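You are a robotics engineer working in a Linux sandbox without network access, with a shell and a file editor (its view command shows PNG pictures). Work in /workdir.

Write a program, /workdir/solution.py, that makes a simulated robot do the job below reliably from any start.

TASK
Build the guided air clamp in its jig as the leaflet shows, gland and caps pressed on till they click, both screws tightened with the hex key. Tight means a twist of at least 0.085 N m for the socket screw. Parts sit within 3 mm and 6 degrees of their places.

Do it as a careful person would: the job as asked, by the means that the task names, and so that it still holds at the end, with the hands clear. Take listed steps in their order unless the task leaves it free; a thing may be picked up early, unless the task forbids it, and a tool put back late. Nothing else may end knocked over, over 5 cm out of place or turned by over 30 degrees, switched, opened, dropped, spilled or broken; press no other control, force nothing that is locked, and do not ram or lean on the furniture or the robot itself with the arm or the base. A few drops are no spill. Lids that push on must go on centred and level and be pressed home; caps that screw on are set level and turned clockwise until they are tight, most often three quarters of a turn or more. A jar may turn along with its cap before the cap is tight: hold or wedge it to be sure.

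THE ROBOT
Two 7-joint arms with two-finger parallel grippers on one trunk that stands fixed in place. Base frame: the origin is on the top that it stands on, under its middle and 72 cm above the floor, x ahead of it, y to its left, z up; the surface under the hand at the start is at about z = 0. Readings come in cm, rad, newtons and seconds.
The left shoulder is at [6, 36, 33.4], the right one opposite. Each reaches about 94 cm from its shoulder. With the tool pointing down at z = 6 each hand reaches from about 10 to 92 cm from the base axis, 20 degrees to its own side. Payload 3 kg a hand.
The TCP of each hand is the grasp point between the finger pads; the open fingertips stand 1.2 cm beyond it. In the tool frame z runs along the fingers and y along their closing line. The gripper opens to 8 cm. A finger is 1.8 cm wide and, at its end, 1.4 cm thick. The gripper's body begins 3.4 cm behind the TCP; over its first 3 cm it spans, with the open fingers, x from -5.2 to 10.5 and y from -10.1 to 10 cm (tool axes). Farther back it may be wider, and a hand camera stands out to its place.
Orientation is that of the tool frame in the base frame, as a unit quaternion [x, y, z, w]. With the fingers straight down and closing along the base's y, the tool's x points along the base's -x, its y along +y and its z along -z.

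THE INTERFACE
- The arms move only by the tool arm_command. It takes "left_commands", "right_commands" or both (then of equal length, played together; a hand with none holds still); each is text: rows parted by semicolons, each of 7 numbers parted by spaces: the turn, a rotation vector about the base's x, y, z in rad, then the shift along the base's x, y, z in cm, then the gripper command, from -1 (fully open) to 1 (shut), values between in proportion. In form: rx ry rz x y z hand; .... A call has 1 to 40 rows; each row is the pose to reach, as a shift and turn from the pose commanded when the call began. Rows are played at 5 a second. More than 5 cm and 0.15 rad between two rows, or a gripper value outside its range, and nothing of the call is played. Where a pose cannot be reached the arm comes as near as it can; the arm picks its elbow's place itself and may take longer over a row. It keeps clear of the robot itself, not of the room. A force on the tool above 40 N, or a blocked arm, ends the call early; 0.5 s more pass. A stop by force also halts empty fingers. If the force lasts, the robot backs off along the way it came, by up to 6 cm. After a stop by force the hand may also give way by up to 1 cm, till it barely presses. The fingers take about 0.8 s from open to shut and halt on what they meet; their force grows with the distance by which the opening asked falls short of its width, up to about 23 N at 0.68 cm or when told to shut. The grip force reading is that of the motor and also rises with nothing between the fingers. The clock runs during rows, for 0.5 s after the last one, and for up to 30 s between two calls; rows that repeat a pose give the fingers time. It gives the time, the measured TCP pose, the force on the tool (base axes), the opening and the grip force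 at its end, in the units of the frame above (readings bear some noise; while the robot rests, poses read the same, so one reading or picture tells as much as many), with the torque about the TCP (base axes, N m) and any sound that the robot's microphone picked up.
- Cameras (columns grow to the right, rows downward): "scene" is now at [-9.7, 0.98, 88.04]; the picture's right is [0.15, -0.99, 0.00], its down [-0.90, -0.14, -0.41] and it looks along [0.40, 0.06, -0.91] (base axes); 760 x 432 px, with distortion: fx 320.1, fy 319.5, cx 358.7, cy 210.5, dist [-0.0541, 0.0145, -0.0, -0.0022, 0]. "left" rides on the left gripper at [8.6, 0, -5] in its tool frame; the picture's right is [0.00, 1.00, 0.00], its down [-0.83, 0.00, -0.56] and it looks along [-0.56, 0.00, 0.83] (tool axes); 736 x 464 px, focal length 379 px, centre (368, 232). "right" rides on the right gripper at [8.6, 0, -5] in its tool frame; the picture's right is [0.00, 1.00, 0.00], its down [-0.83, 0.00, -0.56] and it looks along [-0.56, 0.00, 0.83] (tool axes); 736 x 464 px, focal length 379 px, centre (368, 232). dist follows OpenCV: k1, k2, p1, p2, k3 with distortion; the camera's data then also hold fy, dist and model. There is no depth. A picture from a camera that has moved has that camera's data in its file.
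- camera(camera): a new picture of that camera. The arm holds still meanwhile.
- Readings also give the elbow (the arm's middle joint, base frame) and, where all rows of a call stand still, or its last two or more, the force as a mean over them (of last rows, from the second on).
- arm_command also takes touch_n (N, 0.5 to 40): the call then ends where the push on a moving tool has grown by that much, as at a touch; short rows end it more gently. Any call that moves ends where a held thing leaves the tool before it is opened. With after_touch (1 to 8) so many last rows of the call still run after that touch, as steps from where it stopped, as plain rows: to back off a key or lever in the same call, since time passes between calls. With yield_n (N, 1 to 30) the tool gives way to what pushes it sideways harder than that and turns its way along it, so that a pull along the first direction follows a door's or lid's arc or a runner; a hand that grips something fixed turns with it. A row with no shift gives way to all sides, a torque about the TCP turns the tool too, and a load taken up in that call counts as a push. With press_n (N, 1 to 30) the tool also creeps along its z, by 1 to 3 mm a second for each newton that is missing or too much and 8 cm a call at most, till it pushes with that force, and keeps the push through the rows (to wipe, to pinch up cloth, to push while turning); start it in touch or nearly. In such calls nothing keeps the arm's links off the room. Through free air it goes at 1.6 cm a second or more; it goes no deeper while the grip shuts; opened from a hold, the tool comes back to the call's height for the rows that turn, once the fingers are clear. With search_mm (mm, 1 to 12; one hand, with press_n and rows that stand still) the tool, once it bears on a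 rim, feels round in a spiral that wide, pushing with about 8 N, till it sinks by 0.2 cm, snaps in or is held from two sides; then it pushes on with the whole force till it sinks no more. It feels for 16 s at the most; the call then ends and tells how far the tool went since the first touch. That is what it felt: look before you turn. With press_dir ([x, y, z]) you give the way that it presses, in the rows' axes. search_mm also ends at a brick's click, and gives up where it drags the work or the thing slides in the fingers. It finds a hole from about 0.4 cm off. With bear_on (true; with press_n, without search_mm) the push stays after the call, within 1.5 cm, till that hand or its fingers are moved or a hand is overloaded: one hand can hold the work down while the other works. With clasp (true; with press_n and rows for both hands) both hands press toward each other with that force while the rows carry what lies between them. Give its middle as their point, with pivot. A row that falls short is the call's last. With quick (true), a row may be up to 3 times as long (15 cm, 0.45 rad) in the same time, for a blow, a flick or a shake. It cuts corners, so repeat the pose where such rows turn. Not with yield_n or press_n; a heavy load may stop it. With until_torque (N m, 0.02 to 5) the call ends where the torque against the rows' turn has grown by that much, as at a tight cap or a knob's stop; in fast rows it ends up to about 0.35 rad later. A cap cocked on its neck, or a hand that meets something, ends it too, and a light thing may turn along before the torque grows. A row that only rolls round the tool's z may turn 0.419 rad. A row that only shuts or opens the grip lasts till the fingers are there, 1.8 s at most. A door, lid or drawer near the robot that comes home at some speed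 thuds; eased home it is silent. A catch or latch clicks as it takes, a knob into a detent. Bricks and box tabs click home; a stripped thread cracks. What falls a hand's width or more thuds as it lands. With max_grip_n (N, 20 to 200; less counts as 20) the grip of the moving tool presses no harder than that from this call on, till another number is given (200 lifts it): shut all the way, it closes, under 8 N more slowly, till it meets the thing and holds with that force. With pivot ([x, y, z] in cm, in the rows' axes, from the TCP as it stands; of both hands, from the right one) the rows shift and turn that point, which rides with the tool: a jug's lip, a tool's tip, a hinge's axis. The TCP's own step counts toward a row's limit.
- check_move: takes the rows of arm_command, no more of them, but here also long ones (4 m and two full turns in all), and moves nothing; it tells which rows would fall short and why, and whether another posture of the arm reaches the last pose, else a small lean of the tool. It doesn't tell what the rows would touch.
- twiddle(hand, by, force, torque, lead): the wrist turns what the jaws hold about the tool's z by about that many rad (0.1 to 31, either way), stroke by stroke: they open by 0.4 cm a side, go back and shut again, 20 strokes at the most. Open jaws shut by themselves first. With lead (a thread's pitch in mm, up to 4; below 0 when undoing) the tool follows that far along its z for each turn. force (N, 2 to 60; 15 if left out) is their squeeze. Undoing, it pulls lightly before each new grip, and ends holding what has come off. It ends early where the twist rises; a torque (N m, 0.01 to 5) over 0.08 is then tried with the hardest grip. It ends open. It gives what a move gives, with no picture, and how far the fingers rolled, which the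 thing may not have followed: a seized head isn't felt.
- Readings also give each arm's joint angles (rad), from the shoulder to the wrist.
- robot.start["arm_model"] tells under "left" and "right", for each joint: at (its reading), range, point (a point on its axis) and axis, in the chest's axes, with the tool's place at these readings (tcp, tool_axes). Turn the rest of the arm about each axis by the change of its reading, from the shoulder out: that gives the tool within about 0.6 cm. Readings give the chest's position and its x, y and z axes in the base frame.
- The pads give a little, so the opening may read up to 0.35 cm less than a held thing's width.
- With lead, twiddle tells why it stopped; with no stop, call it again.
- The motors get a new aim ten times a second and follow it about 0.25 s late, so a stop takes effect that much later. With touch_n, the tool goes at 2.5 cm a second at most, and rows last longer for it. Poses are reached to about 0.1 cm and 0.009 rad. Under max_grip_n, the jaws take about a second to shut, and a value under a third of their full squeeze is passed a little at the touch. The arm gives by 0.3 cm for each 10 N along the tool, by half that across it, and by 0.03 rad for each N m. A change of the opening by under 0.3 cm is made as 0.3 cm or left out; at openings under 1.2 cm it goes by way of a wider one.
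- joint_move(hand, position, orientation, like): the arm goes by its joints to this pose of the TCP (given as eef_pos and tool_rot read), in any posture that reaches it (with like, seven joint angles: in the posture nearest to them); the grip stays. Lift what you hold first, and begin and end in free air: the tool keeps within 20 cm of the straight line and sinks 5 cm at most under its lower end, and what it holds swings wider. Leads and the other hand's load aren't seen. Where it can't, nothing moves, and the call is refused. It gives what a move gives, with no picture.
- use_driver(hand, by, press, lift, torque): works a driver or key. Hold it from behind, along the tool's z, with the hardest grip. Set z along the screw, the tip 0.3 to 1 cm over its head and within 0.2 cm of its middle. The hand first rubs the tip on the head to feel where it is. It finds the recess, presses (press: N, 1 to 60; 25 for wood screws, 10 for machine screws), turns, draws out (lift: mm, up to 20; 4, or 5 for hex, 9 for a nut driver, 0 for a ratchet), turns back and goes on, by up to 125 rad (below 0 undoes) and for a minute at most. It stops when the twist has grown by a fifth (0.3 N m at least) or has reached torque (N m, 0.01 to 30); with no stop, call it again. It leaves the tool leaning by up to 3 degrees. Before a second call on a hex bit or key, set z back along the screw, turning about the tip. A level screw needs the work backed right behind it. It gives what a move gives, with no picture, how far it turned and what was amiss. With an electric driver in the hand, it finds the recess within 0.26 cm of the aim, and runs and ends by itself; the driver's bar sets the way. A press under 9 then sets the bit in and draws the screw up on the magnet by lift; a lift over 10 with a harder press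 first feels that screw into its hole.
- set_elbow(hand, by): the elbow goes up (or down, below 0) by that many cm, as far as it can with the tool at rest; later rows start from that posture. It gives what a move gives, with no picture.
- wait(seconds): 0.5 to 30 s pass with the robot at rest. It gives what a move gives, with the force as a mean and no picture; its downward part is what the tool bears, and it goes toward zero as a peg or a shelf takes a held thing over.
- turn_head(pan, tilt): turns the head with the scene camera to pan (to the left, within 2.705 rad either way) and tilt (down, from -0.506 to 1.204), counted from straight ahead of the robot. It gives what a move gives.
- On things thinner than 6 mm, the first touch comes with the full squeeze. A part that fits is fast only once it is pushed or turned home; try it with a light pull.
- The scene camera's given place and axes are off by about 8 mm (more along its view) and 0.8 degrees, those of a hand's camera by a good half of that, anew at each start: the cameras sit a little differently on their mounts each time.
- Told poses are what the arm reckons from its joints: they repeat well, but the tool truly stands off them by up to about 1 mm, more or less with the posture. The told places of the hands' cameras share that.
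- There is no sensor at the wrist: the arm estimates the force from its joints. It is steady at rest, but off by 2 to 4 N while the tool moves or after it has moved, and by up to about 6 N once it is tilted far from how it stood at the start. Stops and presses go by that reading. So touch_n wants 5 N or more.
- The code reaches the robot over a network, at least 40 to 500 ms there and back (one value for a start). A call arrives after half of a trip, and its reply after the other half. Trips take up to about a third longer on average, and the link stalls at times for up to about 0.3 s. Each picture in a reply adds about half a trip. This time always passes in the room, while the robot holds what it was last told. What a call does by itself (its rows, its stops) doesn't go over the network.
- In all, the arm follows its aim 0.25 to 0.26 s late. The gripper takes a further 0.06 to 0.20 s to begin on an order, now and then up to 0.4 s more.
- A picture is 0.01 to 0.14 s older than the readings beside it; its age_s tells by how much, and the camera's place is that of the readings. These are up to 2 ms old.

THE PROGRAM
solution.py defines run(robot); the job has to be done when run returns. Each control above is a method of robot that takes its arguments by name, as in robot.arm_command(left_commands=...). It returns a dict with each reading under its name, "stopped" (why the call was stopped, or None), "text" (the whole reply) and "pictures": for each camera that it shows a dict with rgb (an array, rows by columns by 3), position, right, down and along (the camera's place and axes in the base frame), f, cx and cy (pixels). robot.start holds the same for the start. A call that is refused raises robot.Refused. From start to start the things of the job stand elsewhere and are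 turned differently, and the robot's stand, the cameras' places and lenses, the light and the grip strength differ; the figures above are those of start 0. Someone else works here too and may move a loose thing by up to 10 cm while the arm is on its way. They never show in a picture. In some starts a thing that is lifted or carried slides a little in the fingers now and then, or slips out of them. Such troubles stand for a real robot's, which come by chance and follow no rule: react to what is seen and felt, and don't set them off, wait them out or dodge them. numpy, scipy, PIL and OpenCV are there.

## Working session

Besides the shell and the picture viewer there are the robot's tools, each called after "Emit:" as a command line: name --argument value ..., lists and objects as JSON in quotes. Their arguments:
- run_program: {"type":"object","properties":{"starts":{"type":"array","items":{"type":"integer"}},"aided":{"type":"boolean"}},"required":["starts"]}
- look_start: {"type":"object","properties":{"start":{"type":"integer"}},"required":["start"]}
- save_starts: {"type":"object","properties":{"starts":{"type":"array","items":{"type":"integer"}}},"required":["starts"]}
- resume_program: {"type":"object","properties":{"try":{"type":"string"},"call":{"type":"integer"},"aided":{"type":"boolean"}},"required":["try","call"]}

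Start 0 reads:
clock: 0.0
left_eef_pos: [46.88, 27.33, 34.98]
left_tool_rot: [0.0, 1.0, 0.0, 0.0]
left_force: [0.0, 0.0, 0.0]
left_ft_torque: [0.0, 0.0, 0.0]
left_gripper_width: 8.01
left_grasp_force: 0.1
left_joint angles: [0.122, -0.41, 0.08, 2.449, 0.035, 1.101, 0.18]
left_elbow: [0.92, 36.01, 65.71]
right_eef_pos: [55.82, -4.17, 34.91]
right_tool_rot: [-0.001, 1.0, 0.0, 0.0]
right_force: [0.0, 0.0, 0.0]
right_ft_torque: [0.0, 0.0, 0.0]
right_gripper_width: 8.01
right_grasp_force: 0.0
right_joint angles: [0.478, 0.119, 0.094, 1.874, -0.012, 1.148, 0.576]
right_elbow: [16.22, -29.79, 63.78]
chest position: [-0.01, -0.02, 33.42]
chest axes: [[1.0, 0.0, 0.0], [0.0, 1.0, 0.0], [0.0, 0.0, 1.0]]
head pan, tilt: [0.155, 1.152]
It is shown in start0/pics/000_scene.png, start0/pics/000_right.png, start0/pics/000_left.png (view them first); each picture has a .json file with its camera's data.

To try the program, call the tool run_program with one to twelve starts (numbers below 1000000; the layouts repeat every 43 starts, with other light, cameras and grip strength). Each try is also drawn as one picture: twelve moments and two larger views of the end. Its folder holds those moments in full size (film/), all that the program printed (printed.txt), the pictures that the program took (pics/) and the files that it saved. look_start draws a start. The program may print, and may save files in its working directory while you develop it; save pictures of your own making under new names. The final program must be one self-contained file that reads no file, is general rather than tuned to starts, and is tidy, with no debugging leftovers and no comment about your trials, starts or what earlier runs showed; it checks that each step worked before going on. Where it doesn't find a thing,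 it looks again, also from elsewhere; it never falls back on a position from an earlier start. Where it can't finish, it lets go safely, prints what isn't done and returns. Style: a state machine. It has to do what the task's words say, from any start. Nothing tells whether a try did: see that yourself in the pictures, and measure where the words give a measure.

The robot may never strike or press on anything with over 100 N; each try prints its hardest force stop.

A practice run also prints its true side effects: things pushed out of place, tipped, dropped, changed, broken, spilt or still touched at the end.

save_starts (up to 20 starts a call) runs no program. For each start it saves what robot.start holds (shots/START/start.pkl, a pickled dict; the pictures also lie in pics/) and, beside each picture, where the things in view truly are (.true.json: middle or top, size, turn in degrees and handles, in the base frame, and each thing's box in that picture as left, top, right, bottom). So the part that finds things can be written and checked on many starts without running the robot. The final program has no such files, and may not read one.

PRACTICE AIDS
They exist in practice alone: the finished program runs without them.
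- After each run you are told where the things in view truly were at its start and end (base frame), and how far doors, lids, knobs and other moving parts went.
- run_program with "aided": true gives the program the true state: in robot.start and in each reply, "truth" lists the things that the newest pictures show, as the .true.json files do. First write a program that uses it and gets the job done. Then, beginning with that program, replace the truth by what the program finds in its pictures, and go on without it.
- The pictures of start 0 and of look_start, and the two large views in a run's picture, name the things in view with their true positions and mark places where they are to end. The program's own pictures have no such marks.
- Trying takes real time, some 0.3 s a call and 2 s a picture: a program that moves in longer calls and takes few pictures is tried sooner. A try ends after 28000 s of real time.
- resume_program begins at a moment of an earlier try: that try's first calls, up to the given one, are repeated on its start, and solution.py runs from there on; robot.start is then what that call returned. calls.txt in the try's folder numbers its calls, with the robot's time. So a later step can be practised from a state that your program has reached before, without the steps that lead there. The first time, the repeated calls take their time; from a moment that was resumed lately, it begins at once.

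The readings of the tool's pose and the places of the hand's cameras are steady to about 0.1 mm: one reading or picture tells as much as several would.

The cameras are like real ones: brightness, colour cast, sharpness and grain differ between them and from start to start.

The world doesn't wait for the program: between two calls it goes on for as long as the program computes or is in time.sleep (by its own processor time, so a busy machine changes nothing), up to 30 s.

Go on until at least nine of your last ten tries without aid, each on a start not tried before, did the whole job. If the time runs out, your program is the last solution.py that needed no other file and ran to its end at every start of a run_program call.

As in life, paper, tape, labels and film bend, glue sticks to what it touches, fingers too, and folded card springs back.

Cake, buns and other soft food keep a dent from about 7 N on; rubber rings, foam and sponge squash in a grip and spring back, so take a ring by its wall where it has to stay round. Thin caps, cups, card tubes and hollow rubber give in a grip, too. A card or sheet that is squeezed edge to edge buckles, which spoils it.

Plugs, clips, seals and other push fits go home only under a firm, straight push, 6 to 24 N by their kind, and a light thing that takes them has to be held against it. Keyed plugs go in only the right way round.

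```bash
cd /workdir; ls -laR . | head -50; cat start0/pics/*.json | head -150; nproc; python3 -V
```

```text
.:
total 16
drwxr-xr-x  4 agent agent 4096 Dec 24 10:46 .
drwxr-xr-x 22 root  root  4096 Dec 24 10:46 ..
drwxr-xr-x  2 agent agent 4096 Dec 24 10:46 pics
drwxr-xr-x  3 agent agent 4096 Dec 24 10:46 start0

./pics:
total 8
drwxr-xr-x 2 agent agent 4096 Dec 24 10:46 .
drwxr-xr-x 4 agent agent 4096 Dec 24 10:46 ..

./start0:
total 12
drwxr-xr-x 3 agent agent 4096 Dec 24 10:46 .
drwxr-xr-x 4 agent agent 4096 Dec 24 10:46 ..
drwxr-xr-x 2 agent agent 4096 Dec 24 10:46 pics

./start0/pics:
total 1212
drwxr-xr-x 2 agent agent   4096 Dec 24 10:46 .
drwxr-xr-x 3 agent agent   4096 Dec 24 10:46 ..
-rw-r--r-- 1 agent agent    191 Jan  1  1970 000_left.json
-rw-r--r-- 1 agent agent 384412 Jan  1  1970 000_left.png
-rw-r--r-- 1 agent agent    189 Jan  1  1970 000_right.json
-rw-r--r-- 1 agent agent 452055 Jan  1  1970 000_right.png
-rw-r--r-- 1 agent agent    270 Jan  1  1970 000_scene.json
-rw-r--r-- 1 agent agent 380289 Jan  1  1970 000_scene.png
{"position": [38.32, 27.32, 39.97], "right": [0.0002, 1.0, 0.0008], "down": [0.8275, -0.0007, 0.5614], "along": [0.5614, 0.0005, -0.8275], "f": 379.4, "cx": 368.0, "cy": 232.0, "age_s": 0.05}{"position": [47.25, -4.19, 39.91], "right": [-0.0006, 1.0, 0.001], "down": [0.8273, -0.0, 0.5618], "along": [0.5618, 0.0012, -0.8273], "f": 379.4, "cx": 368.0, "cy": 232.0, "age_s": 0.053}{"position": [-9.7, 0.98, 88.04], "right": [0.1539, -0.9881, 0.0], "down": [-0.9026, -0.1406, -0.4069], "along": [0.4021, 0.0626, -0.9135], "f": 320.1, "cx": 358.7, "cy": 210.5, "fy": 319.5, "dist": [-0.0541, 0.0145, -0.0, -0.0022, 0], "model": "radial", "age_s": 0.024}2
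Python 3.13.15
```

View /workdir/start0/pics/000_scene.png

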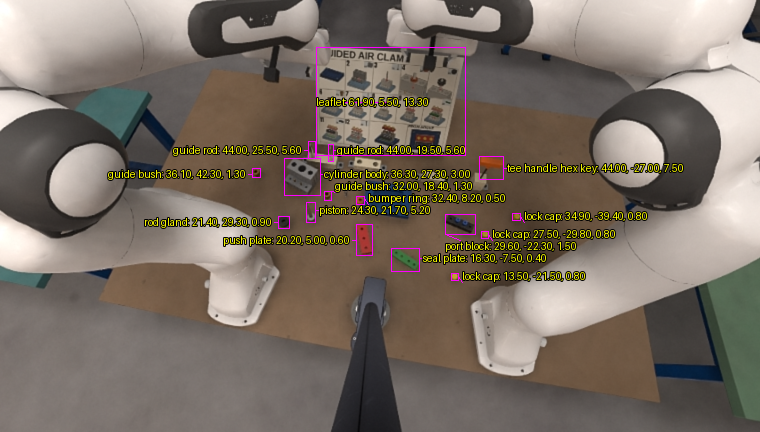

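View /workdir/start0/pics/000_right.png

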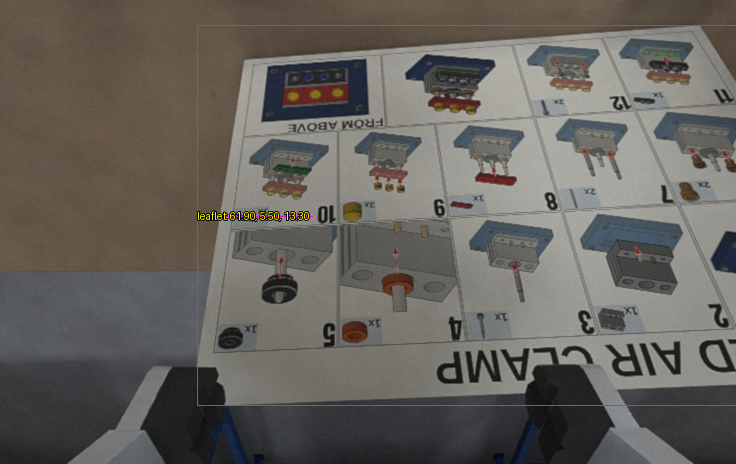

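View /workdir/start0/pics/000_left.png

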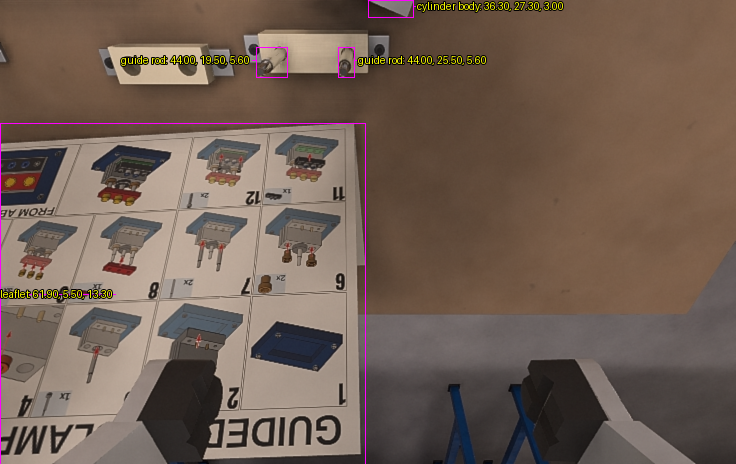

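Emit:
save_starts --starts '[0,1,2,3,4,5,6,7,8,9,10,11,12,13,14,15,16,17,18,19]'

```text
shots/0: start.pkl, pics/000_scene.true.json, pics/000_right.true.json, pics/000_left.true.json
shots/1: start.pkl, pics/000_scene.true.json, pics/000_right.true.json, pics/000_left.true.json
shots/2: start.pkl, pics/000_scene.true.json, pics/000_right.true.json, pics/000_left.true.json
shots/3: start.pkl, pics/000_scene.true.json, pics/000_right.true.json, pics/000_left.true.json
shots/4: start.pkl, pics/000_scene.true.json, pics/000_right.true.json, pics/000_left.true.json
shots/5: start.pkl, pics/000_scene.true.json, pics/000_right.true.json, pics/000_left.true.json
shots/6: start.pkl, pics/000_scene.true.json, pics/000_right.true.json, pics/000_left.true.json
shots/7: start.pkl, pics/000_scene.true.json, pics/000_right.true.json, pics/000_left.true.json
shots/8: start.pkl, pics/000_scene.true.json, pics/000_right.true.json, pics/000_left.true.json
shots/9: start.pkl, pics/000_scene.true.json, pics/000_right.true.json, pics/000_left.true.json
shots/10: start.pkl, pics/000_scene.true.json, pics/000_right.true.json, pics/000_left.true.json
shots/11: start.pkl, pics/000_scene.true.json, pics/000_right.true.json, pics/000_left.true.json
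shots/12: start.pkl, pics/000_scene.true.json, pics/000_right.true.json, pics/000_left.true.json
shots/13: start.pkl, pics/000_scene.true.json, pics/000_right.true.json, pics/000_left.true.json
shots/14: start.pkl, pics/000_scene.true.json, pics/000_right.true.json, pics/000_left.true.json
shots/15: start.pkl, pics/000_scene.true.json, pics/000_right.true.json, pics/000_left.true.json
shots/16: start.pkl, pics/000_scene.true.json, pics/000_right.true.json, pics/000_left.true.json
shots/17: start.pkl, pics/000_scene.true.json, pics/000_right.true.json, pics/000_left.true.json
shots/18: start.pkl, pics/000_scene.true.json, pics/000_right.true.json, pics/000_left.true.json
shots/19: start.pkl, pics/000_scene.true.json, pics/000_right.true.json, pics/000_left.true.json
```

Emit:
look_start --start 1

```text
clock: 0.0
left_eef_pos: [53.42, 28.31, 31.12]
left_tool_rot: [0.0, 1.0, 0.0, 0.0]
left_force: [0.0, 0.0, 0.0]
left_ft_torque: [0.0, 0.0, 0.0]
left_gripper_width: 7.99
left_grasp_force: 0.1
left_joint angles: [0.098, -0.176, 0.059, 2.327, 0.012, 0.991, 0.15]
left_elbow: [8.5, 35.28, 66.01]
right_eef_pos: [61.79, -21.39, 30.2]
right_tool_rot: [0.0, 1.0, 0.0, 0.0]
right_force: [0.0, 0.0, 0.0]
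right_ft_torque: [0.0, 0.0, 0.0]
right_gripper_width: 7.99
right_grasp_force: 0.0
right_joint angles: [0.171, 0.115, 0.087, 2.005, -0.012, 1.023, 0.264]
right_elbow: [17.49, -33.31, 63.89]
chest position: [-0.0, -0.01, 33.4]
chest axes: [[1.0, 0.0, 0.0], [0.0, 1.0, 0.0], [0.0, 0.0, 1.0]]
head pan, tilt: [-0.052, 1.143]
pictures: runs/002_start1/pics/000_scene.png, runs/002_start1/pics/000_right.png, runs/002_start1/pics/000_left.png
```

```bash
cd /workdir; cat shots/0/pics/000_scene.true.json; echo; python3 -c "
import pickle
s=pickle.load(open('shots/0/start.pkl','rb'))
for k,v in s.items():
    if k=='pictures':
        for c,p in v.items(): print(c,{a:(b if a!='rgb' else b.shape) for a,b in p.items()})
    else: print(k,repr(v))
"
```

```text
{"time_s": 0.0, "things": [{"name": "cylinder body", "centre": [36.3, 27.3, 3.0], "size": [8.8, 6.6, 6.0], "yaw": -110.0, "tilt": 0, "foot_top_z": [0.0, 6.0], "box": [284, 158, 320, 195]}, {"name": "piston", "centre": [24.3, 21.7, 5.2], "size": [2.4, 2.4, 10.4], "yaw": -67.0, "tilt": 0, "foot_top_z": [0.0, 10.4], "box": [306, 202, 315, 222]}, {"name": "bumper ring", "centre": [32.4, 8.2, 0.5], "size": [2.3, 2.3, 1.0], "yaw": -1.0, "tilt": 0, "foot_top_z": [0.0, 1.0], "box": [356, 196, 364, 204]}, {"name": "guide bush", "centre": [36.1, 42.3, 1.3], "size": [2.2, 2.2, 2.5], "yaw": -168.0, "tilt": 0, "foot_top_z": [0.0, 2.5], "box": [252, 168, 260, 177]}, {"name": "guide rod", "centre": [44.0, 25.5, 5.6], "size": [1.0, 1.0, 10.4], "yaw": -90.0, "tilt": 0, "foot_top_z": [0.4, 10.8], "box": [308, 141, 315, 158]}, {"name": "guide bush", "centre": [32.0, 18.4, 1.3], "size": [2.2, 2.2, 2.5], "yaw": -167.0, "tilt": 0, "foot_top_z": [0.0, 2.5], "box": [324, 191, 331, 200]}, {"name": "guide rod", "centre": [44.0, 19.5, 5.6], "size": [1.0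, 1.0, 10.4], "yaw": -90.0, "tilt": 0, "foot_top_z": [0.4, 10.8], "box": [328, 144, 333, 161]}, {"name": "push plate", "centre": [20.2, 5.0, 0.6], "size": [8.8, 3.0, 1.2], "yaw": -160.0, "tilt": 0, "foot_top_z": [0.0, 1.2], "box": [356, 224, 372, 255]}, {"name": "seal plate", "centre": [16.3, -7.5, 0.4], "size": [8.0, 2.4, 0.7], "yaw": -116.0, "tilt": 0, "foot_top_z": [0.0, 0.7], "box": [391, 248, 419, 271]}, {"name": "port block", "centre": [29.6, -22.3, 1.5], "size": [8.0, 2.4, 3.0], "yaw": -106.0, "tilt": 0, "foot_top_z": [0.0, 3.0], "box": [445, 214, 475, 234]}, {"name": "rod gland", "centre": [21.4, 29.3, 0.9], "size": [3.3, 3.3, 1.8], "yaw": 80.0, "tilt": 0, "foot_top_z": [0.0, 1.8], "box": [278, 216, 289, 228]}, {"name": "lock cap", "centre": [34.9, -39.4, 0.8], "size": [1.8, 1.8, 1.5], "yaw": -73.0, "tilt": 0, "foot_top_z": [0.0, 1.5], "box": [512, 213, 520, 220]}, {"name": "lock cap", "centre": [13.5, -21.5, 0.8], "size": [1.8, 1.8, 1.5], "yaw": 127.0, "tilt": 0, "foot_top_z": [0.0, 1.5], "box": [451, 273, 458, 280]}, {"name": "lock cap", "centre": [27.5, -29.8, 0.8], "size": [1.8, 1.8, 1.5], "yaw": 160.0, "tilt": 0, "foot_top_z": [0.0, 1.5], "box": [481, 231, 488, 238]}, {"name": "leaflet", "centre": [61.9, 5.5, 13.3], "size": [42.0, 19.3, 26.5], "yaw": -87.0, "tilt": 0, "foot_top_z": [0.0, 26.5], "box": [316, 47, 465, 155]}, {"name": "tee handle hex key", "centre": [44.0, -27.0, 7.5], "size": [6.4, 2.0, 14.2], "yaw": -90.0, "tilt": 0, "foot_top_z": [0.4, 14.6], "box": [479, 156, 503, 179]}]}
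stopped None
text 'clock: 0.0\nleft_eef_pos: [46.88, 27.33, 34.98]\nleft_tool_rot: [0.0, 1.0, 0.0, 0.0]\nleft_force: [0.0, 0.0, 0.0]\nleft_ft_torque: [0.0, 0.0, 0.0]\nleft_gripper_width: 8.01\nleft_grasp_force: 0.1\nleft_joint angles: [0.122, -0.41, 0.08, 2.449, 0.035, 1.101, 0.18]\nleft_elbow: [0.92, 36.01, 65.71]\nright_eef_pos: [55.82, -4.17, 34.91]\nright_tool_rot: [-0.001, 1.0, 0.0, 0.0]\nright_force: [0.0, 0.0, 0.0]\nright_ft_torque: [0.0, 0.0, 0.0]\nright_gripper_width: 8.01\nright_grasp_force: 0.0\nright_joint angles: [0.478, 0.119, 0.094, 1.874, -0.012, 1.148, 0.576]\nright_elbow: [16.22, -29.79, 63.78]\nchest position: [-0.01, -0.02, 33.42]\nchest axes: [[1.0, 0.0, 0.0], [0.0, 1.0, 0.0], [0.0, 0.0, 1.0]]\nhead pan, tilt: [0.155, 1.152]'
clock 0.0
left_eef_pos [46.88, 27.33, 34.98]
left_tool_rot [0.0, 1.0, 0.0, 0.0]
left_force [0.0, 0.0, 0.0]
left_ft_torque [0.0, 0.0, 0.0]
left_gripper_width 8.01
left_grasp_force 0.1
left_joint angles [0.122, -0.41, 0.08, 2.449, 0.035, 1.101, 0.18]
left_elbow [0.92, 36.01, 65.71]
right_eef_pos [55.82, -4.17, 34.91]
right_tool_rot [-0.001, 1.0, 0.0, 0.0]
right_force [0.0, 0.0, 0.0]
right_ft_torque [0.0, 0.0, 0.0]
right_gripper_width 8.01
right_grasp_force 0.0
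right_joint angles [0.478, 0.119, 0.094, 1.874, -0.012, 1.148, 0.576]
right_elbow [16.22, -29.79, 63.78]
chest position [-0.01, -0.02, 33.42]
chest axes [[1.0, 0.0, 0.0], [0.0, 1.0, 0.0], [0.0, 0.0, 1.0]]
head pan, tilt [0.155, 1.152]
scene {'position': array([-9.7 ,  0.98, 88.04]), 'right': array([ 0.1539, -0.9881,  0.    ]), 'down': array([-0.9026, -0.1406, -0.4069]), 'along': array([ 0.4021,  0.0626, -0.9135]), 'f': 320.1, 'cx': 358.7, 'cy': 210.5, 'fy': 319.5, 'dist': array([-0.0541,  0.0145, -0.    , -0.0022,  0.    ]), 'model': 'radial', 'age_s': 0.024, 'rgb': (432, 760, 3)}
right {'position': array([47.25, -4.19, 39.91]), 'right': array([-6.e-04,  1.e+00,  1.e-03]), 'down': array([ 0.8273, -0.    ,  0.5618]), 'along': array([ 0.5618,  0.0012, -0.8273]), 'f': 379.4, 'cx': 368.0, 'cy': 232.0, 'age_s': 0.053, 'rgb': (464, 736, 3)}
left {'position': array([38.32, 27.32, 39.97]), 'right': array([2.e-04, 1.e+00, 8.e-04]), 'down': array([ 8.275e-01, -7.000e-04,  5.614e-01]), 'along': array([ 5.614e-01,  5.000e-04, -8.275e-01]), 'f': 379.4, 'cx': 368.0, 'cy': 232.0, 'age_s': 0.05, 'rgb': (464, 736, 3)}
arm_model {'left': {'at': [0.12217, -0.4098, 0.07941, 2.44835, 0.03543, 1.102, 0.17925], 'range': [[-2.86234, 2.86234], [-1.72788, 1.72788], [-2.86234, 2.86234], [0.10472, 3.03687], [-2.86234, 2.86234], [-0.57596, 3.12414], [-3.64774, 2.07694]], 'point': [[6.0, 36.0, 0.0], [6.0, 36.0, 0.0], [-6.5, 37.54, 28.99], [0.91, 35.97, 32.26], [38.23, 28.91, 22.28], [38.23, 28.91, 22.28], [46.89, 27.34, 11.58]], 'axis': [[0.0, 0.0, -1.0], [0.1219, 0.9925, 0.0], [0.3955, -0.0486, -0.9172], [0.1938, 0.9805, 0.0316], [-0.8779, 0.159, 0.4517], [0.1782, 0.984, 0.0], [-0.0002, 0.0001, 1.0]], 'slides': [False, False, False, False, False, False, False], 'tcp': [46.9, 27.34, 1.58], 'tool_axes':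 [[-1.0, -0.0001, -0.0002], [-0.0001, 1.0, -0.0001], [0.0002, -0.0001, -1.0]]}, 'right': {'at': [0.4777, 0.11833, 0.09495, 1.87518, -0.01239, 1.14773, 0.57596], 'range': [[-2.86234, 2.86234], [-1.72788, 1.72788], [-2.86234, 2.86234], [0.10472, 3.03687], [-2.86234, 2.86234], [-0.57596, 3.12414], [-3.64774, 2.07694]], 'point': [[6.0, -36.0, 0.0], [6.0, -36.0, 0.0], [9.31, -34.28, 31.38], [16.2, -29.84, 30.41], [48.44, -8.97, 22.2], [48.44, -8.97, 22.2], [55.83, -4.17, 11.51]], 'axis': [[0.0, 0.0, 1.0], [-0.4597, 0.8881, 0.0], [0.1049, 0.0543, 0.993], [-0.5413, 0.8408, 0.0112], [0.7645, 0.4976, -0.4098], [-0.5455, 0.8381, -0.0001], [0.0008, 0.0004, -1.0]], 'slides': [False, False, False, False, False, False, False], 'tcp': [55.83, -4.16, 1.51], 'tool_axes': [[-1.0, -0.0011, -0.0008], [-0.0011, 1.0, 0.0004], [0.0008, 0.0004, -1.0]]}}
```

View /workdir/runs/002_start1/pics/000_scene.png

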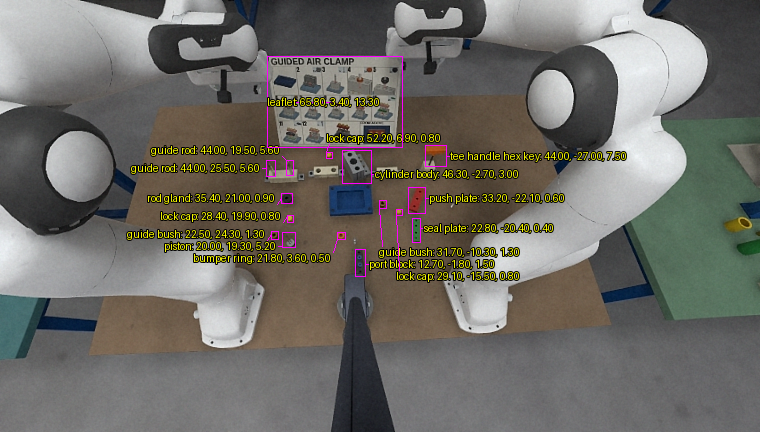

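```bash
cd /workdir; mkdir -p v; cat > t.py <<'E'
import pickle,json,numpy as np,cv2
from collections import defaultdict
D=defaultdict(list)
for s in range(20):
    t=json.load(open(f'shots/{s}/pics/000_scene.true.json'))
    for th in t['things']:
        D[th['name']].append((s,*th['centre'],th['yaw'],th['tilt'],*th['size']))
        extra=set(th)-{'name','centre','size','yaw','tilt','foot_top_z','box'}
        if extra: print(s,th)
for k,v in D.items():
    print(k,len(v))
    a=np.array(v); print('  min',a.min(0)[1:],'max',a.max(0)[1:])
ims=[]
for s in range(6):
    p=pickle.load(open(f'shots/{s}/start.pkl','rb'))['pictures']['scene']['rgb']
    ims.append(cv2.resize(p[100:320,200:560],None,fx=2.4,fy=2.4,interpolation=cv2.INTER_CUBIC))
cv2.imwrite('v/a.png',np.vstack([np.hstack(ims[i:i+2]) for i in (0,2,4)])[:,:,::-1])
E
python3 t.py
```

```text
cylinder body 20
  min [  11.2   -3.1    3.  -151.     0.     8.8    6.6    6. ] max [ 51.8  42.5   3.  178.    0.    8.8   6.6   6. ]
piston 20
  min [  12.     1.6    5.2 -127.     0.     2.4    2.4   10.4] max [ 38.7  36.6   5.2 -59.    0.    2.4   2.4  10.4]
bumper ring 20
  min [  10.7   -6.5    0.5 -176.     0.     2.3    2.3    1. ] max [ 52.5  36.7   0.5 151.    0.    2.3   2.3   1. ]
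guide bush 40
  min [  16.1  -20.8    1.3 -174.     0.     2.2    2.2    2.5] max [ 54.7  44.7   2.1 178.    0.    2.2   2.2   2.5]
guide rod 40
  min [ 34.    9.5   5.6 -90.    0.    1.    1.   10.4] max [ 44.   35.5   5.6 -90.    0.    1.    1.   10.4]
push plate 20
  min [  16.8  -33.4    0.6 -160.     0.     8.8    3.     1.2] max [ 45.6   5.9   0.6 179.    0.    8.8   3.    1.2]
seal plate 20
  min [   8.4  -42.2    0.4 -170.     0.     8.     2.4    0.7] max [ 49.4   1.9   0.4 157.    0.    8.    2.4   0.7]
port block 20
  min [   8.5  -42.5    1.5 -115.     0.     8.     2.4    3. ] max [ 51.2   1.    1.5 179.    0.    8.    2.4   3. ]
rod gland 18
  min [  15.5  -10.8    0.9 -172.     0.     3.3    3.3    1.8] max [ 60.4  48.7   0.9 176.    0.    3.3   3.3   1.8]
lock cap 60
  min [  10.5  -39.4    0.8 -171.     0.     1.8    1.8    1.5] max [ 52.2  20.9   0.8 178.    0.    1.8   1.8   1.5]
leaflet 10
  min [ 56.6 -21.2  13.3 -96.    0.   42.   19.3  26.5] max [ 68.5  10.1  13.3 -77.    0.   42.   19.3  26.5]
tee handle hex key 12
  min [ 34.  -37.    7.5 -90.    0.    6.4   2.   14.2] max [ 44.  -17.    7.5 -90.    0.    6.4   2.   14.2]
socket screw 19
  min [   9.8  -32.3    1.9 -148.     0.     1.     1.     3.8] max [ 53.8  24.1   2.  178.   37.    1.    1.    3.8]
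```

View /workdir/v/a.png

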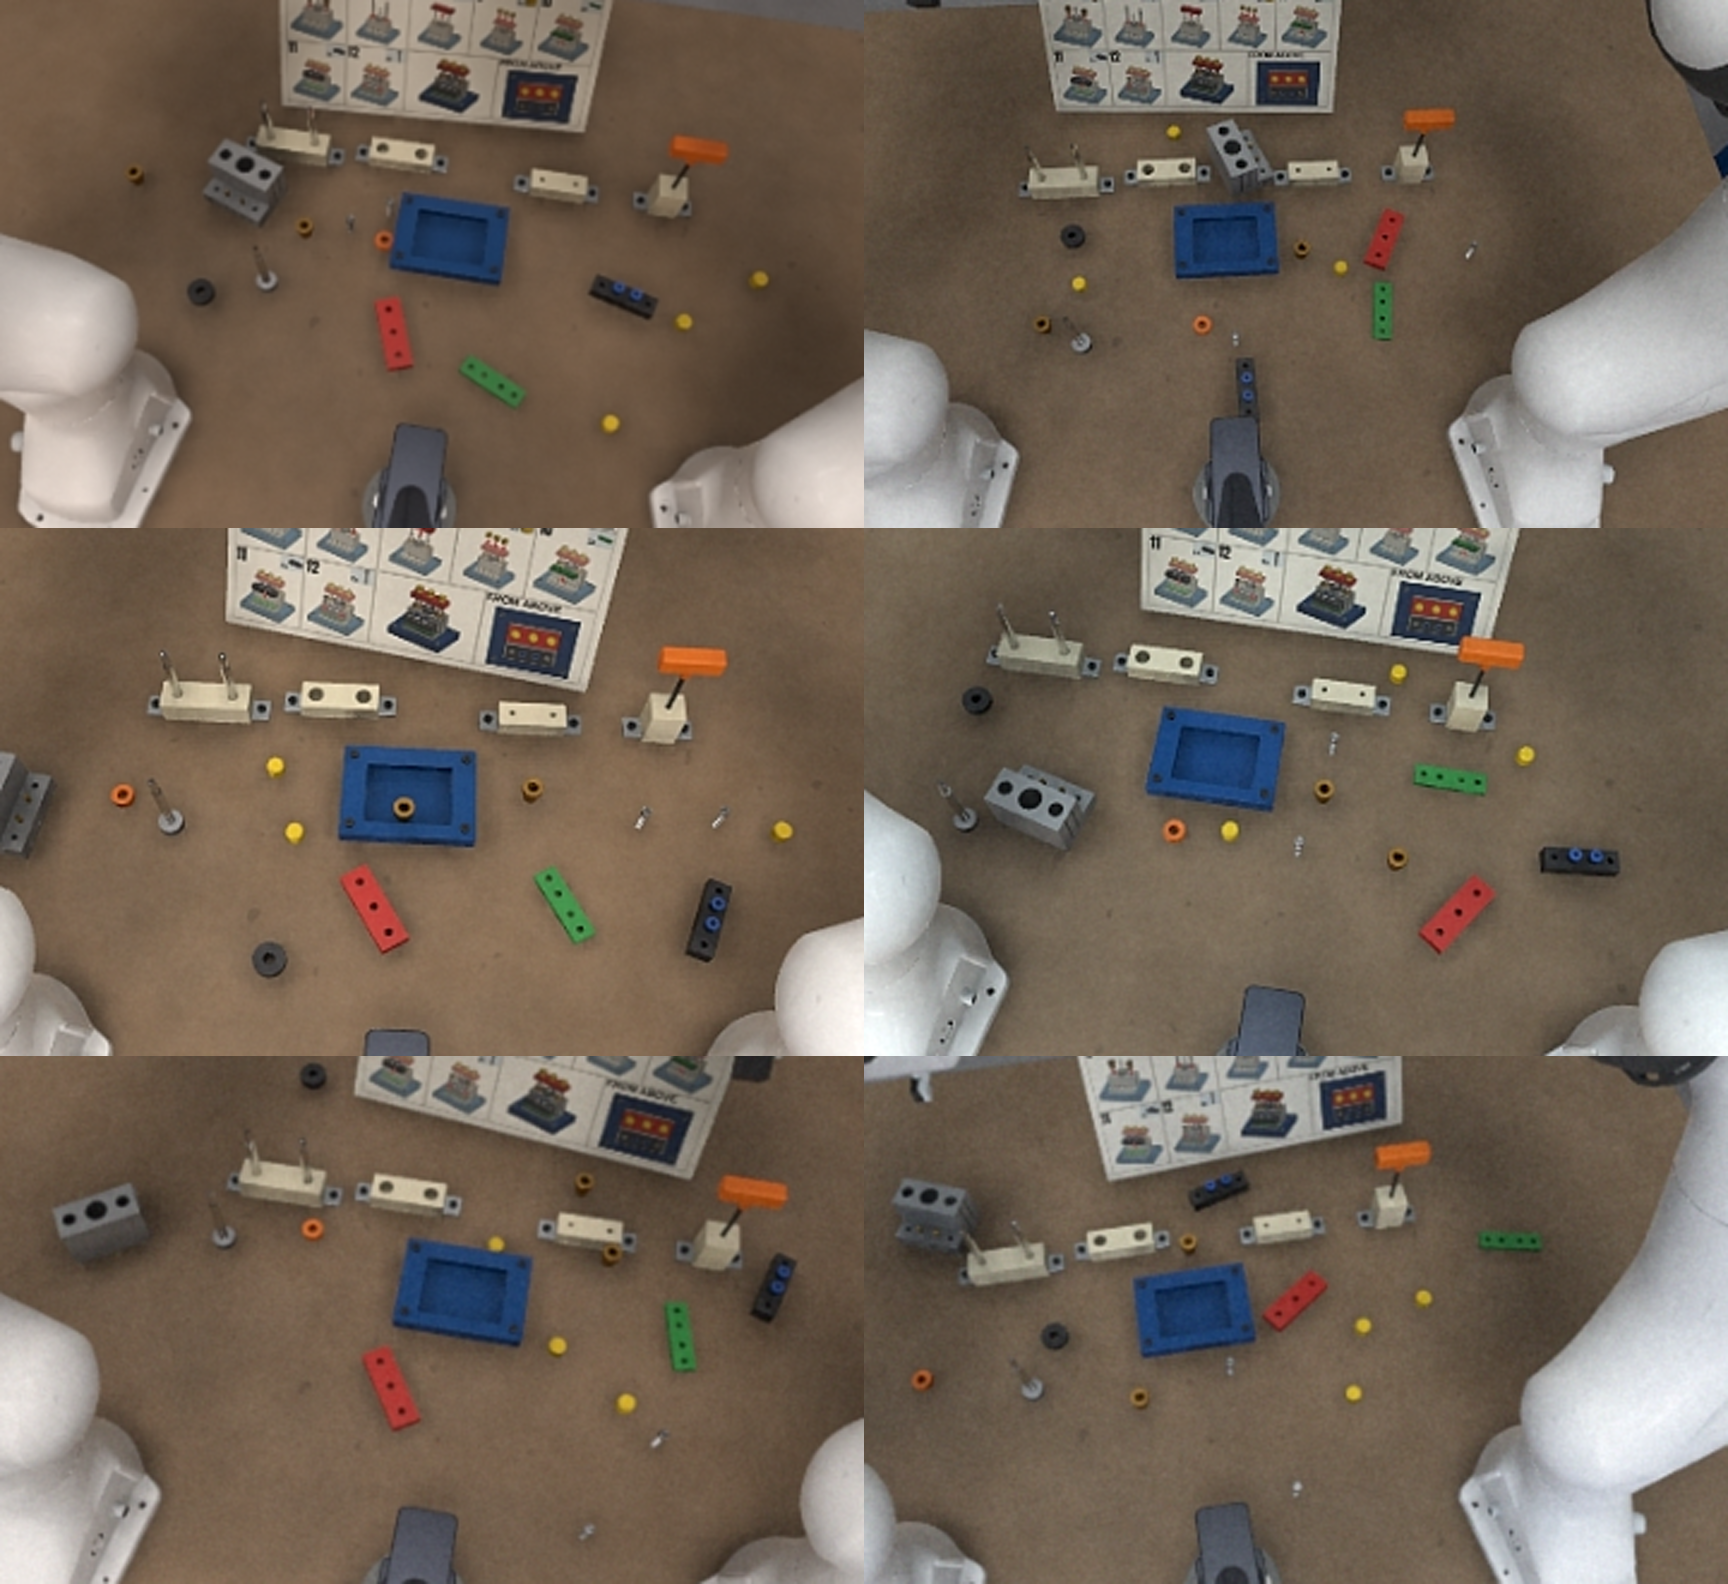

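Emit:
save_starts --starts '[20,21,22,23,24,25,26,27,28,29,30,31,32,33,34,35,36,37,38,39]'

```text
shots/20: start.pkl, pics/000_scene.true.json, pics/000_right.true.json, pics/000_left.true.json
shots/21: start.pkl, pics/000_scene.true.json, pics/000_right.true.json, pics/000_left.true.json
shots/22: start.pkl, pics/000_scene.true.json, pics/000_right.true.json, pics/000_left.true.json
shots/23: start.pkl, pics/000_scene.true.json, pics/000_right.true.json, pics/000_left.true.json
shots/24: start.pkl, pics/000_scene.true.json, pics/000_right.true.json, pics/000_left.true.json
shots/25: start.pkl, pics/000_scene.true.json, pics/000_right.true.json, pics/000_left.true.json
shots/26: start.pkl, pics/000_scene.true.json, pics/000_right.true.json, pics/000_left.true.json
shots/27: start.pkl, pics/000_scene.true.json, pics/000_right.true.json, pics/000_left.true.json
shots/28: start.pkl, pics/000_scene.true.json, pics/000_right.true.json, pics/000_left.true.json
shots/29: start.pkl, pics/000_scene.true.json, pics/000_right.true.json, pics/000_left.true.json
shots/30: start.pkl, pics/000_scene.true.json, pics/000_right.true.json, pics/000_left.true.json
shots/31: start.pkl, pics/000_scene.true.json, pics/000_right.true.json, pics/000_left.true.json
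shots/32: start.pkl, pics/000_scene.true.json, pics/000_right.true.json, pics/000_left.true.json
shots/33: start.pkl, pics/000_scene.true.json, pics/000_right.true.json, pics/000_left.true.json
shots/34: start.pkl, pics/000_scene.true.json, pics/000_right.true.json, pics/000_left.true.json
shots/35: start.pkl, pics/000_scene.true.json, pics/000_right.true.json, pics/000_left.true.json
shots/36: start.pkl, pics/000_scene.true.json, pics/000_right.true.json, pics/000_left.true.json
shots/37: start.pkl, pics/000_scene.true.json, pics/000_right.true.json, pics/000_left.true.json
shots/38: start.pkl, pics/000_scene.true.json, pics/000_right.true.json, pics/000_left.true.json
shots/39: start.pkl, pics/000_scene.true.json, pics/000_right.true.json, pics/000_left.true.json
```

Emit:
save_starts --starts '[40,41,42]'

```text
shots/40: start.pkl, pics/000_scene.true.json, pics/000_right.true.json, pics/000_left.true.json
shots/41: start.pkl, pics/000_scene.true.json, pics/000_right.true.json, pics/000_left.true.json
shots/42: start.pkl, pics/000_scene.true.json, pics/000_right.true.json, pics/000_left.true.json
```

```bash
cd /workdir; cat > t.py <<'E'
import pickle,json,numpy as np,cv2
for s in range(43):
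    seen={}
    for c in ('scene','left','right'):
        t=json.load(open(f'shots/{s}/pics/000_{c}.true.json'))
        for th in t['things']:
            seen[(th['name'],tuple(th['centre']))]=th
    print(s,[(k[0][:7],k[1],v['yaw'],v['tilt']) for k,v in seen.items() if k[0] in('socket screw',) or v['tilt']>0 or (v['foot_top_z'][0]>0.05 and k[0] not in ('guide rod','tee handle hex key'))], [k[1] for k in seen if k[0] in ('guide rod','tee handle hex key')], {k[0] for k in seen}-{'cylinder body','piston','bumper ring','guide bush','guide rod','push plate','seal plate','port block','rod gland','lock cap','leaflet','tee handle hex key','socket screw'})
E
python3 t.py
```

```text
0 [] [(44.0, 25.5, 5.6), (44.0, 19.5, 5.6), (44.0, -27.0, 7.5)] set()
1 [] [(44.0, 25.5, 5.6), (44.0, 19.5, 5.6), (44.0, -27.0, 7.5)] set()
2 [('guide b', (31.5, 0.4, 2.1), -21.0, 0), ('socket ', (32.7, -32.3, 1.9), -148.0, 0), ('socket ', (32.1, -24.2, 1.9), 176.0, 0)] [(44.0, 25.5, 5.6), (44.0, 19.5, 5.6)] set()
3 [('socket ', (37.1, -2.6, 1.9), 169.0, 0), ('socket ', (24.4, -0.3, 1.9), 112.0, 0)] [(44.0, 35.5, 5.6), (44.0, 29.5, 5.6)] set()
4 [('socket ', (9.8, -15.5, 1.9), -99.0, 0), ('socket ', (20.5, -22.0, 1.9), -1.0, 0)] [(44.0, 25.5, 5.6), (44.0, 19.5, 5.6)] set()
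5 [] [(44.0, 25.5, 5.6), (44.0, 19.5, 5.6), (44.0, -27.0, 7.5)] set()
6 [] [(39.0, 30.5, 5.6), (39.0, 24.5, 5.6), (39.0, -22.0, 7.5)] set()
7 [('socket ', (40.1, -20.0, 1.9), 72.0, 0), ('socket ', (14.0, -20.0, 1.9), 144.0, 0)] [(44.0, 25.5, 5.6), (44.0, 19.5, 5.6)] set()
8 [('socket ', (53.1, 0.5, 1.9), -136.0, 0)] [(44.0, 35.5, 5.6), (44.0, 29.5, 5.6), (44.0, -17.0, 7.5)] set()
9 [('socket ', (42.9, -24.6, 1.9), 10.0, 0), ('socket ', (45.2, 20.2, 2.0), 112.0, 37)] [(44.0, 35.5, 5.6), (44.0, 29.5, 5.6)] set()
10 [('socket ', (32.0, 3.7, 1.9), 169.0, 0)] [(44.0, 15.5, 5.6), (44.0, 9.5, 5.6)] set()
11 [('socket ', (53.1, 18.8, 1.9), -61.0, 0), ('socket ', (52.3, -3.2, 1.9), 166.0, 0)] [(44.0, 30.5, 5.6), (44.0, 24.5, 5.6)] set()
12 [] [(44.0, 25.5, 5.6), (44.0, 19.5, 5.6), (44.0, -27.0, 7.5)] set()
13 [] [(39.0, 20.5, 5.6), (39.0, 14.5, 5.6), (39.0, -32.0, 7.5)] set()
14 [] [(44.0, 25.5, 5.6), (44.0, 19.5, 5.6), (44.0, -27.0, 7.5)] set()
15 [('socket ', (53.8, -20.2, 1.9), 9.0, 0)] [(44.0, 25.5, 5.6), (44.0, 19.5, 5.6), (44.0, -27.0, 7.5)] set()
16 [('socket ', (28.8, -17.4, 1.9), 37.0, 0)] [(44.0, 15.5, 5.6), (44.0, 9.5, 5.6), (44.0, -37.0, 7.5)] set()
17 [] [(34.0, 30.5, 5.6), (34.0, 24.5, 5.6), (34.0, -22.0, 7.5)] set()
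18 [('socket ', (40.5, 24.1, 1.9), -18.0, 0), ('socket ', (24.8, 0.1, 1.9), -36.0, 0)] [(44.0, 35.5, 5.6), (44.0, 29.5, 5.6)] set()
19 [('socket ', (43.3, -12.4, 1.9), 178.0, 0)] [(39.0, 30.5, 5.6), (39.0, 24.5, 5.6), (39.0, -22.0, 7.5)] set()
20 [('guide b', (33.1, 5.4, 2.1), -141.0, 0), ('socket ', (28.8, -17.6, 1.9), -47.0, 0), ('socket ', (43.5, -15.7, 1.9), 78.0, 0)] [(44.0, 30.5, 5.6), (44.0, 24.5, 5.6)] set()
21 [('socket ', (41.0, 20.8, 1.9), 37.0, 0), ('socket ', (52.9, -0.6, 1.9), -46.0, 0)] [(44.0, 35.5, 5.6), (44.0, 29.5, 5.6)] set()
22 [] [(39.0, 30.5, 5.6), (39.0, 24.5, 5.6), (39.0, -22.0, 7.5)] set()
23 [('socket ', (29.3, 15.7, 1.9), -62.0, 0), ('socket ', (39.2, 26.9, 1.9), -17.0, 0)] [(44.0, 30.5, 5.6), (44.0, 24.5, 5.6)] set()
24 [('socket ', (49.1, -5.0, 1.9), 150.0, 0), ('socket ', (49.7, 1.0, 1.9), -135.0, 0)] [(44.0, 25.5, 5.6), (44.0, 19.5, 5.6)] set()
25 [('socket ', (52.4, -39.8, 1.9), 40.0, 0)] [(44.0, 5.5, 5.6), (44.0, -0.5, 5.6), (44.0, -47.0, 7.5)] set()
26 [('guide b', (32.3, 2.7, 2.1), 143.0, 0), ('socket ', (34.2, 12.5, 1.9), 150.0, 0), ('socket ', (35.6, -17.5, 1.9), 102.0, 0)] [(44.0, 25.5, 5.6), (44.0, 19.5, 5.6)] set()
27 [] [(44.0, 25.5, 5.6), (44.0, 19.5, 5.6), (44.0, -27.0, 7.5)] set()
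28 [] [(39.0, 30.5, 5.6), (39.0, 24.5, 5.6), (39.0, -22.0, 7.5)] set()
29 [('socket ', (36.7, -28.4, 1.9), 105.0, 0), ('socket ', (47.1, -33.3, 1.9), 94.0, 0)] [(44.0, 25.5, 5.6), (44.0, 19.5, 5.6)] set()
30 [('socket ', (23.3, -7.3, 1.9), 120.0, 0)] [(44.0, 25.5, 5.6), (44.0, 19.5, 5.6), (44.0, -27.0, 7.5)] set()
31 [('socket ', (25.6, -12.1, 1.9), -54.0, 0)] [(44.0, 25.5, 5.6), (44.0, 19.5, 5.6), (44.0, -27.0, 7.5)] set()
32 [('socket ', (43.2, -5.4, 1.9), 141.0, 0)] [(39.0, 25.5, 5.6), (39.0, 19.5, 5.6), (39.0, -27.0, 7.5)] set()
33 [('socket ', (39.5, 9.0, 1.9), -71.0, 0)] [(39.0, 35.5, 5.6), (39.0, 29.5, 5.6)] set()
34 [('guide b', (26.4, -5.7, 2.1), 135.0, 0)] [(39.0, 20.5, 5.6), (39.0, 14.5, 5.6), (39.0, -32.0, 7.5)] set()
35 [('socket ', (44.5, 26.7, 1.9), 74.0, 0), ('socket ', (14.8, 2.5, 1.9), -124.0, 0)] [(44.0, 55.5, 5.6), (44.0, 49.5, 5.6), (44.0, 3.0, 7.5)] set()
36 [] [(44.0, 15.5, 5.6), (44.0, 9.5, 5.6), (44.0, -37.0, 7.5)] set()
37 [] [(44.0, 25.5, 5.6), (44.0, 19.5, 5.6), (44.0, -27.0, 7.5)] set()
38 [('guide b', (32.8, 8.1, 2.1), -117.0, 0)] [(44.0, 30.5, 5.6), (44.0, 24.5, 5.6), (44.0, -22.0, 7.5)] set()
39 [] [(39.0, 30.5, 5.6), (39.0, 24.5, 5.6), (39.0, -22.0, 7.5)] set()
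40 [] [(44.0, 40.5, 5.6), (44.0, 34.5, 5.6), (44.0, -12.0, 7.5)] set()
41 [('guide b', (33.6, 9.3, 2.1), 64.0, 0)] [(44.0, 35.5, 5.6), (44.0, 29.5, 5.6), (44.0, -17.0, 7.5)] set()
42 [] [(44.0, 30.5, 5.6), (44.0, 24.5, 5.6), (44.0, -22.0, 7.5)] set()
```

```bash
cd /workdir; python3 - <<'E'
import json
for s in (2,):
    t=json.load(open(f'shots/{s}/pics/000_scene.true.json'))
    for th in t['things']: print(th['name'],th['centre'],th['yaw'],th['size'])
    for c in ('left','right'):
        t=json.load(open(f'shots/{s}/pics/000_{c}.true.json'))
        for th in t['things']: print(c,th['name'],th['centre'],th['yaw'],th['size'])
E
cat > lib0.py <<'E'
import numpy as np, cv2, pickle
from scipy.spatial.transform import Rotation as Rot
DOWN=np.array([[-1.,0,0],[0,1,0],[0,0,-1]])
def rz(a): return Rot.from_rotvec([0,0,a]).as_matrix()
def ry(a): return Rot.from_rotvec([0,a,0]).as_matrix()
def rx(a): return Rot.from_rotvec([a,0,0]).as_matrix()
CAM=np.array([8.6,0,-5]); ALONG=np.array([-0.5614,0,0.8275])
class B:
    def __init__(s,robot):
        s.r=robot; s.last=robot.start; s.g={'left':-1,'right':-1}; s.n=0
    def pose(s,h):
        return np.array(s.last[h+'_eef_pos'],float),Rot.from_quat(s.last[h+'_tool_rot']).as_matrix()
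    def go(s,h,p,R=None,g=None,step=4.0,**kw):
        p0,R0=s.pose(h)
        if R is None: R=R0
        if g is not None: s.g[h]=g
        rv=Rot.from_matrix(R@R0.T).as_rotvec(); d=np.array(p,float)-p0
        n=max(1,int(np.ceil(max(np.linalg.norm(d)/step,np.linalg.norm(rv)/0.13))))
        rows=[np.r_[rv*(i+1)/n,d*(i+1)/n,s.g[h]] for i in range(n)]
        txt=';'.join(' '.join('%.4f'%v for v in r) for r in rows)
        s.last=s.r.arm_command(**{h+'_commands':txt},**kw)
        if s.last['stopped']: print('stopped',s.last['stopped'])
        return s.last
    def look(s,h,target,R,dist):
        p=np.array(target)-R@(CAM+ALONG*dist)
        s.go(h,p,R)
        return s.snap(h)
    def snap(s,h,name=None):
        r=s.r.camera(camera=h); pic=r['pictures'][h]
        s.n+=1
        pickle.dump({'pic':pic,'read':{k:v for k,v in s.last.items() if k!='pictures'},'hand':h},open(f'snap{s.n:03d}.pkl','wb'))
        cv2.imwrite(f'snap{s.n:03d}.png',pic['rgb'][:,:,::-1])
        return pic
E
cat lib0.py > solution.py; cat >> solution.py <<'E'
def run(robot):
    b=B(robot)
    T=robot.start['truth']
    print(T)
    h='right'
    b.go('left',[35,40,35],DOWN)
    r=b.last
    print(r['text']); print(r.keys(), r['pictures'].keys())
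    r=robot.camera(camera='left'); print(r['text']); print(r.keys())
    # leaflet
    c=np.array([61.9,5.5,13.3]); 
    R=ry(-0.35)@DOWN
    yaw=np.radians(3)
    right=rz(yaw)@np.array([0,-1.,0]); up=rz(yaw)@np.array([0.59,0,0.81])
    b.go(h,[40,-5,35],DOWN)
    for v in (7,-1,-9):
        for u in ((-13,0,13) if v!=-1 else (13,0,-13)):
            b.look(h,c+u*right+v*up,R,19)
    print(b.last['text'])
E
```

```text
cylinder body [29.8, 41.4, 3.0] -8.0 [8.8, 6.6, 6.0]
piston [29.6, 24.4, 5.2] -62.0 [2.4, 2.4, 10.4]
bumper ring [32.5, 30.0, 0.5] -27.0 [2.3, 2.3, 1.0]
guide bush [35.0, -12.9, 1.3] -46.0 [2.2, 2.2, 2.5]
guide rod [44.0, 25.5, 5.6] -90.0 [1.0, 1.0, 10.4]
guide bush [31.5, 0.4, 2.1] -21.0 [2.2, 2.2, 2.5]
guide rod [44.0, 19.5, 5.6] -90.0 [1.0, 1.0, 10.4]
push plate [21.4, 2.9, 0.6] 32.0 [8.8, 3.0, 1.2]
seal plate [23.0, -16.0, 0.4] -150.0 [8.0, 2.4, 0.7]
port block [21.9, -30.4, 1.5] 160.0 [8.0, 2.4, 3.0]
rod gland [15.5, 12.6, 0.9] -36.0 [3.3, 3.3, 1.8]
lock cap [32.0, -39.0, 0.8] -126.0 [1.8, 1.8, 1.5]
lock cap [29.2, 11.5, 0.8] -133.0 [1.8, 1.8, 1.5]
lock cap [36.7, 14.3, 0.8] 118.0 [1.8, 1.8, 1.5]
socket screw [32.7, -32.3, 1.9] -148.0 [1.0, 1.0, 3.8]
socket screw [32.1, -24.2, 1.9] 176.0 [1.0, 1.0, 3.8]
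left cylinder body [29.8, 41.4, 3.0] -8.0 [8.8, 6.6, 6.0]
left piston [29.6, 24.4, 5.2] -62.0 [2.4, 2.4, 10.4]
left bumper ring [32.5, 30.0, 0.5] -27.0 [2.3, 2.3, 1.0]
left guide bush [35.0, -12.9, 1.3] -46.0 [2.2, 2.2, 2.5]
left guide rod [44.0, 25.5, 5.6] -90.0 [1.0, 1.0, 10.4]
left guide bush [31.5, 0.4, 2.1] -21.0 [2.2, 2.2, 2.5]
left guide rod [44.0, 19.5, 5.6] -90.0 [1.0, 1.0, 10.4]
left push plate [21.4, 2.9, 0.6] 32.0 [8.8, 3.0, 1.2]
left seal plate [23.0, -16.0, 0.4] -150.0 [8.0, 2.4, 0.7]
left port block [21.9, -30.4, 1.5] 160.0 [8.0, 2.4, 3.0]
left rod gland [15.5, 12.6, 0.9] -36.0 [3.3, 3.3, 1.8]
left lock cap [32.0, -39.0, 0.8] -126.0 [1.8, 1.8, 1.5]
left lock cap [29.2, 11.5, 0.8] -133.0 [1.8, 1.8, 1.5]
left lock cap [36.7, 14.3, 0.8] 118.0 [1.8, 1.8, 1.5]
left socket screw [32.7, -32.3, 1.9] -148.0 [1.0, 1.0, 3.8]
left socket screw [32.1, -24.2, 1.9] 176.0 [1.0, 1.0, 3.8]
right cylinder body [29.8, 41.4, 3.0] -8.0 [8.8, 6.6, 6.0]
right piston [29.6, 24.4, 5.2] -62.0 [2.4, 2.4, 10.4]
right bumper ring [32.5, 30.0, 0.5] -27.0 [2.3, 2.3, 1.0]
right guide bush [35.0, -12.9, 1.3] -46.0 [2.2, 2.2, 2.5]
right guide rod [44.0, 25.5, 5.6] -90.0 [1.0, 1.0, 10.4]
right guide bush [31.5, 0.4, 2.1] -21.0 [2.2, 2.2, 2.5]
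right guide rod [44.0, 19.5, 5.6] -90.0 [1.0, 1.0, 10.4]
right push plate [21.4, 2.9, 0.6] 32.0 [8.8, 3.0, 1.2]
right seal plate [23.0, -16.0, 0.4] -150.0 [8.0, 2.4, 0.7]
right port block [21.9, -30.4, 1.5] 160.0 [8.0, 2.4, 3.0]
right rod gland [15.5, 12.6, 0.9] -36.0 [3.3, 3.3, 1.8]
right lock cap [32.0, -39.0, 0.8] -126.0 [1.8, 1.8, 1.5]
right lock cap [29.2, 11.5, 0.8] -133.0 [1.8, 1.8, 1.5]
right lock cap [36.7, 14.3, 0.8] 118.0 [1.8, 1.8, 1.5]
right socket screw [32.7, -32.3, 1.9] -148.0 [1.0, 1.0, 3.8]
right socket screw [32.1, -24.2, 1.9] 176.0 [1.0, 1.0, 3.8]
```

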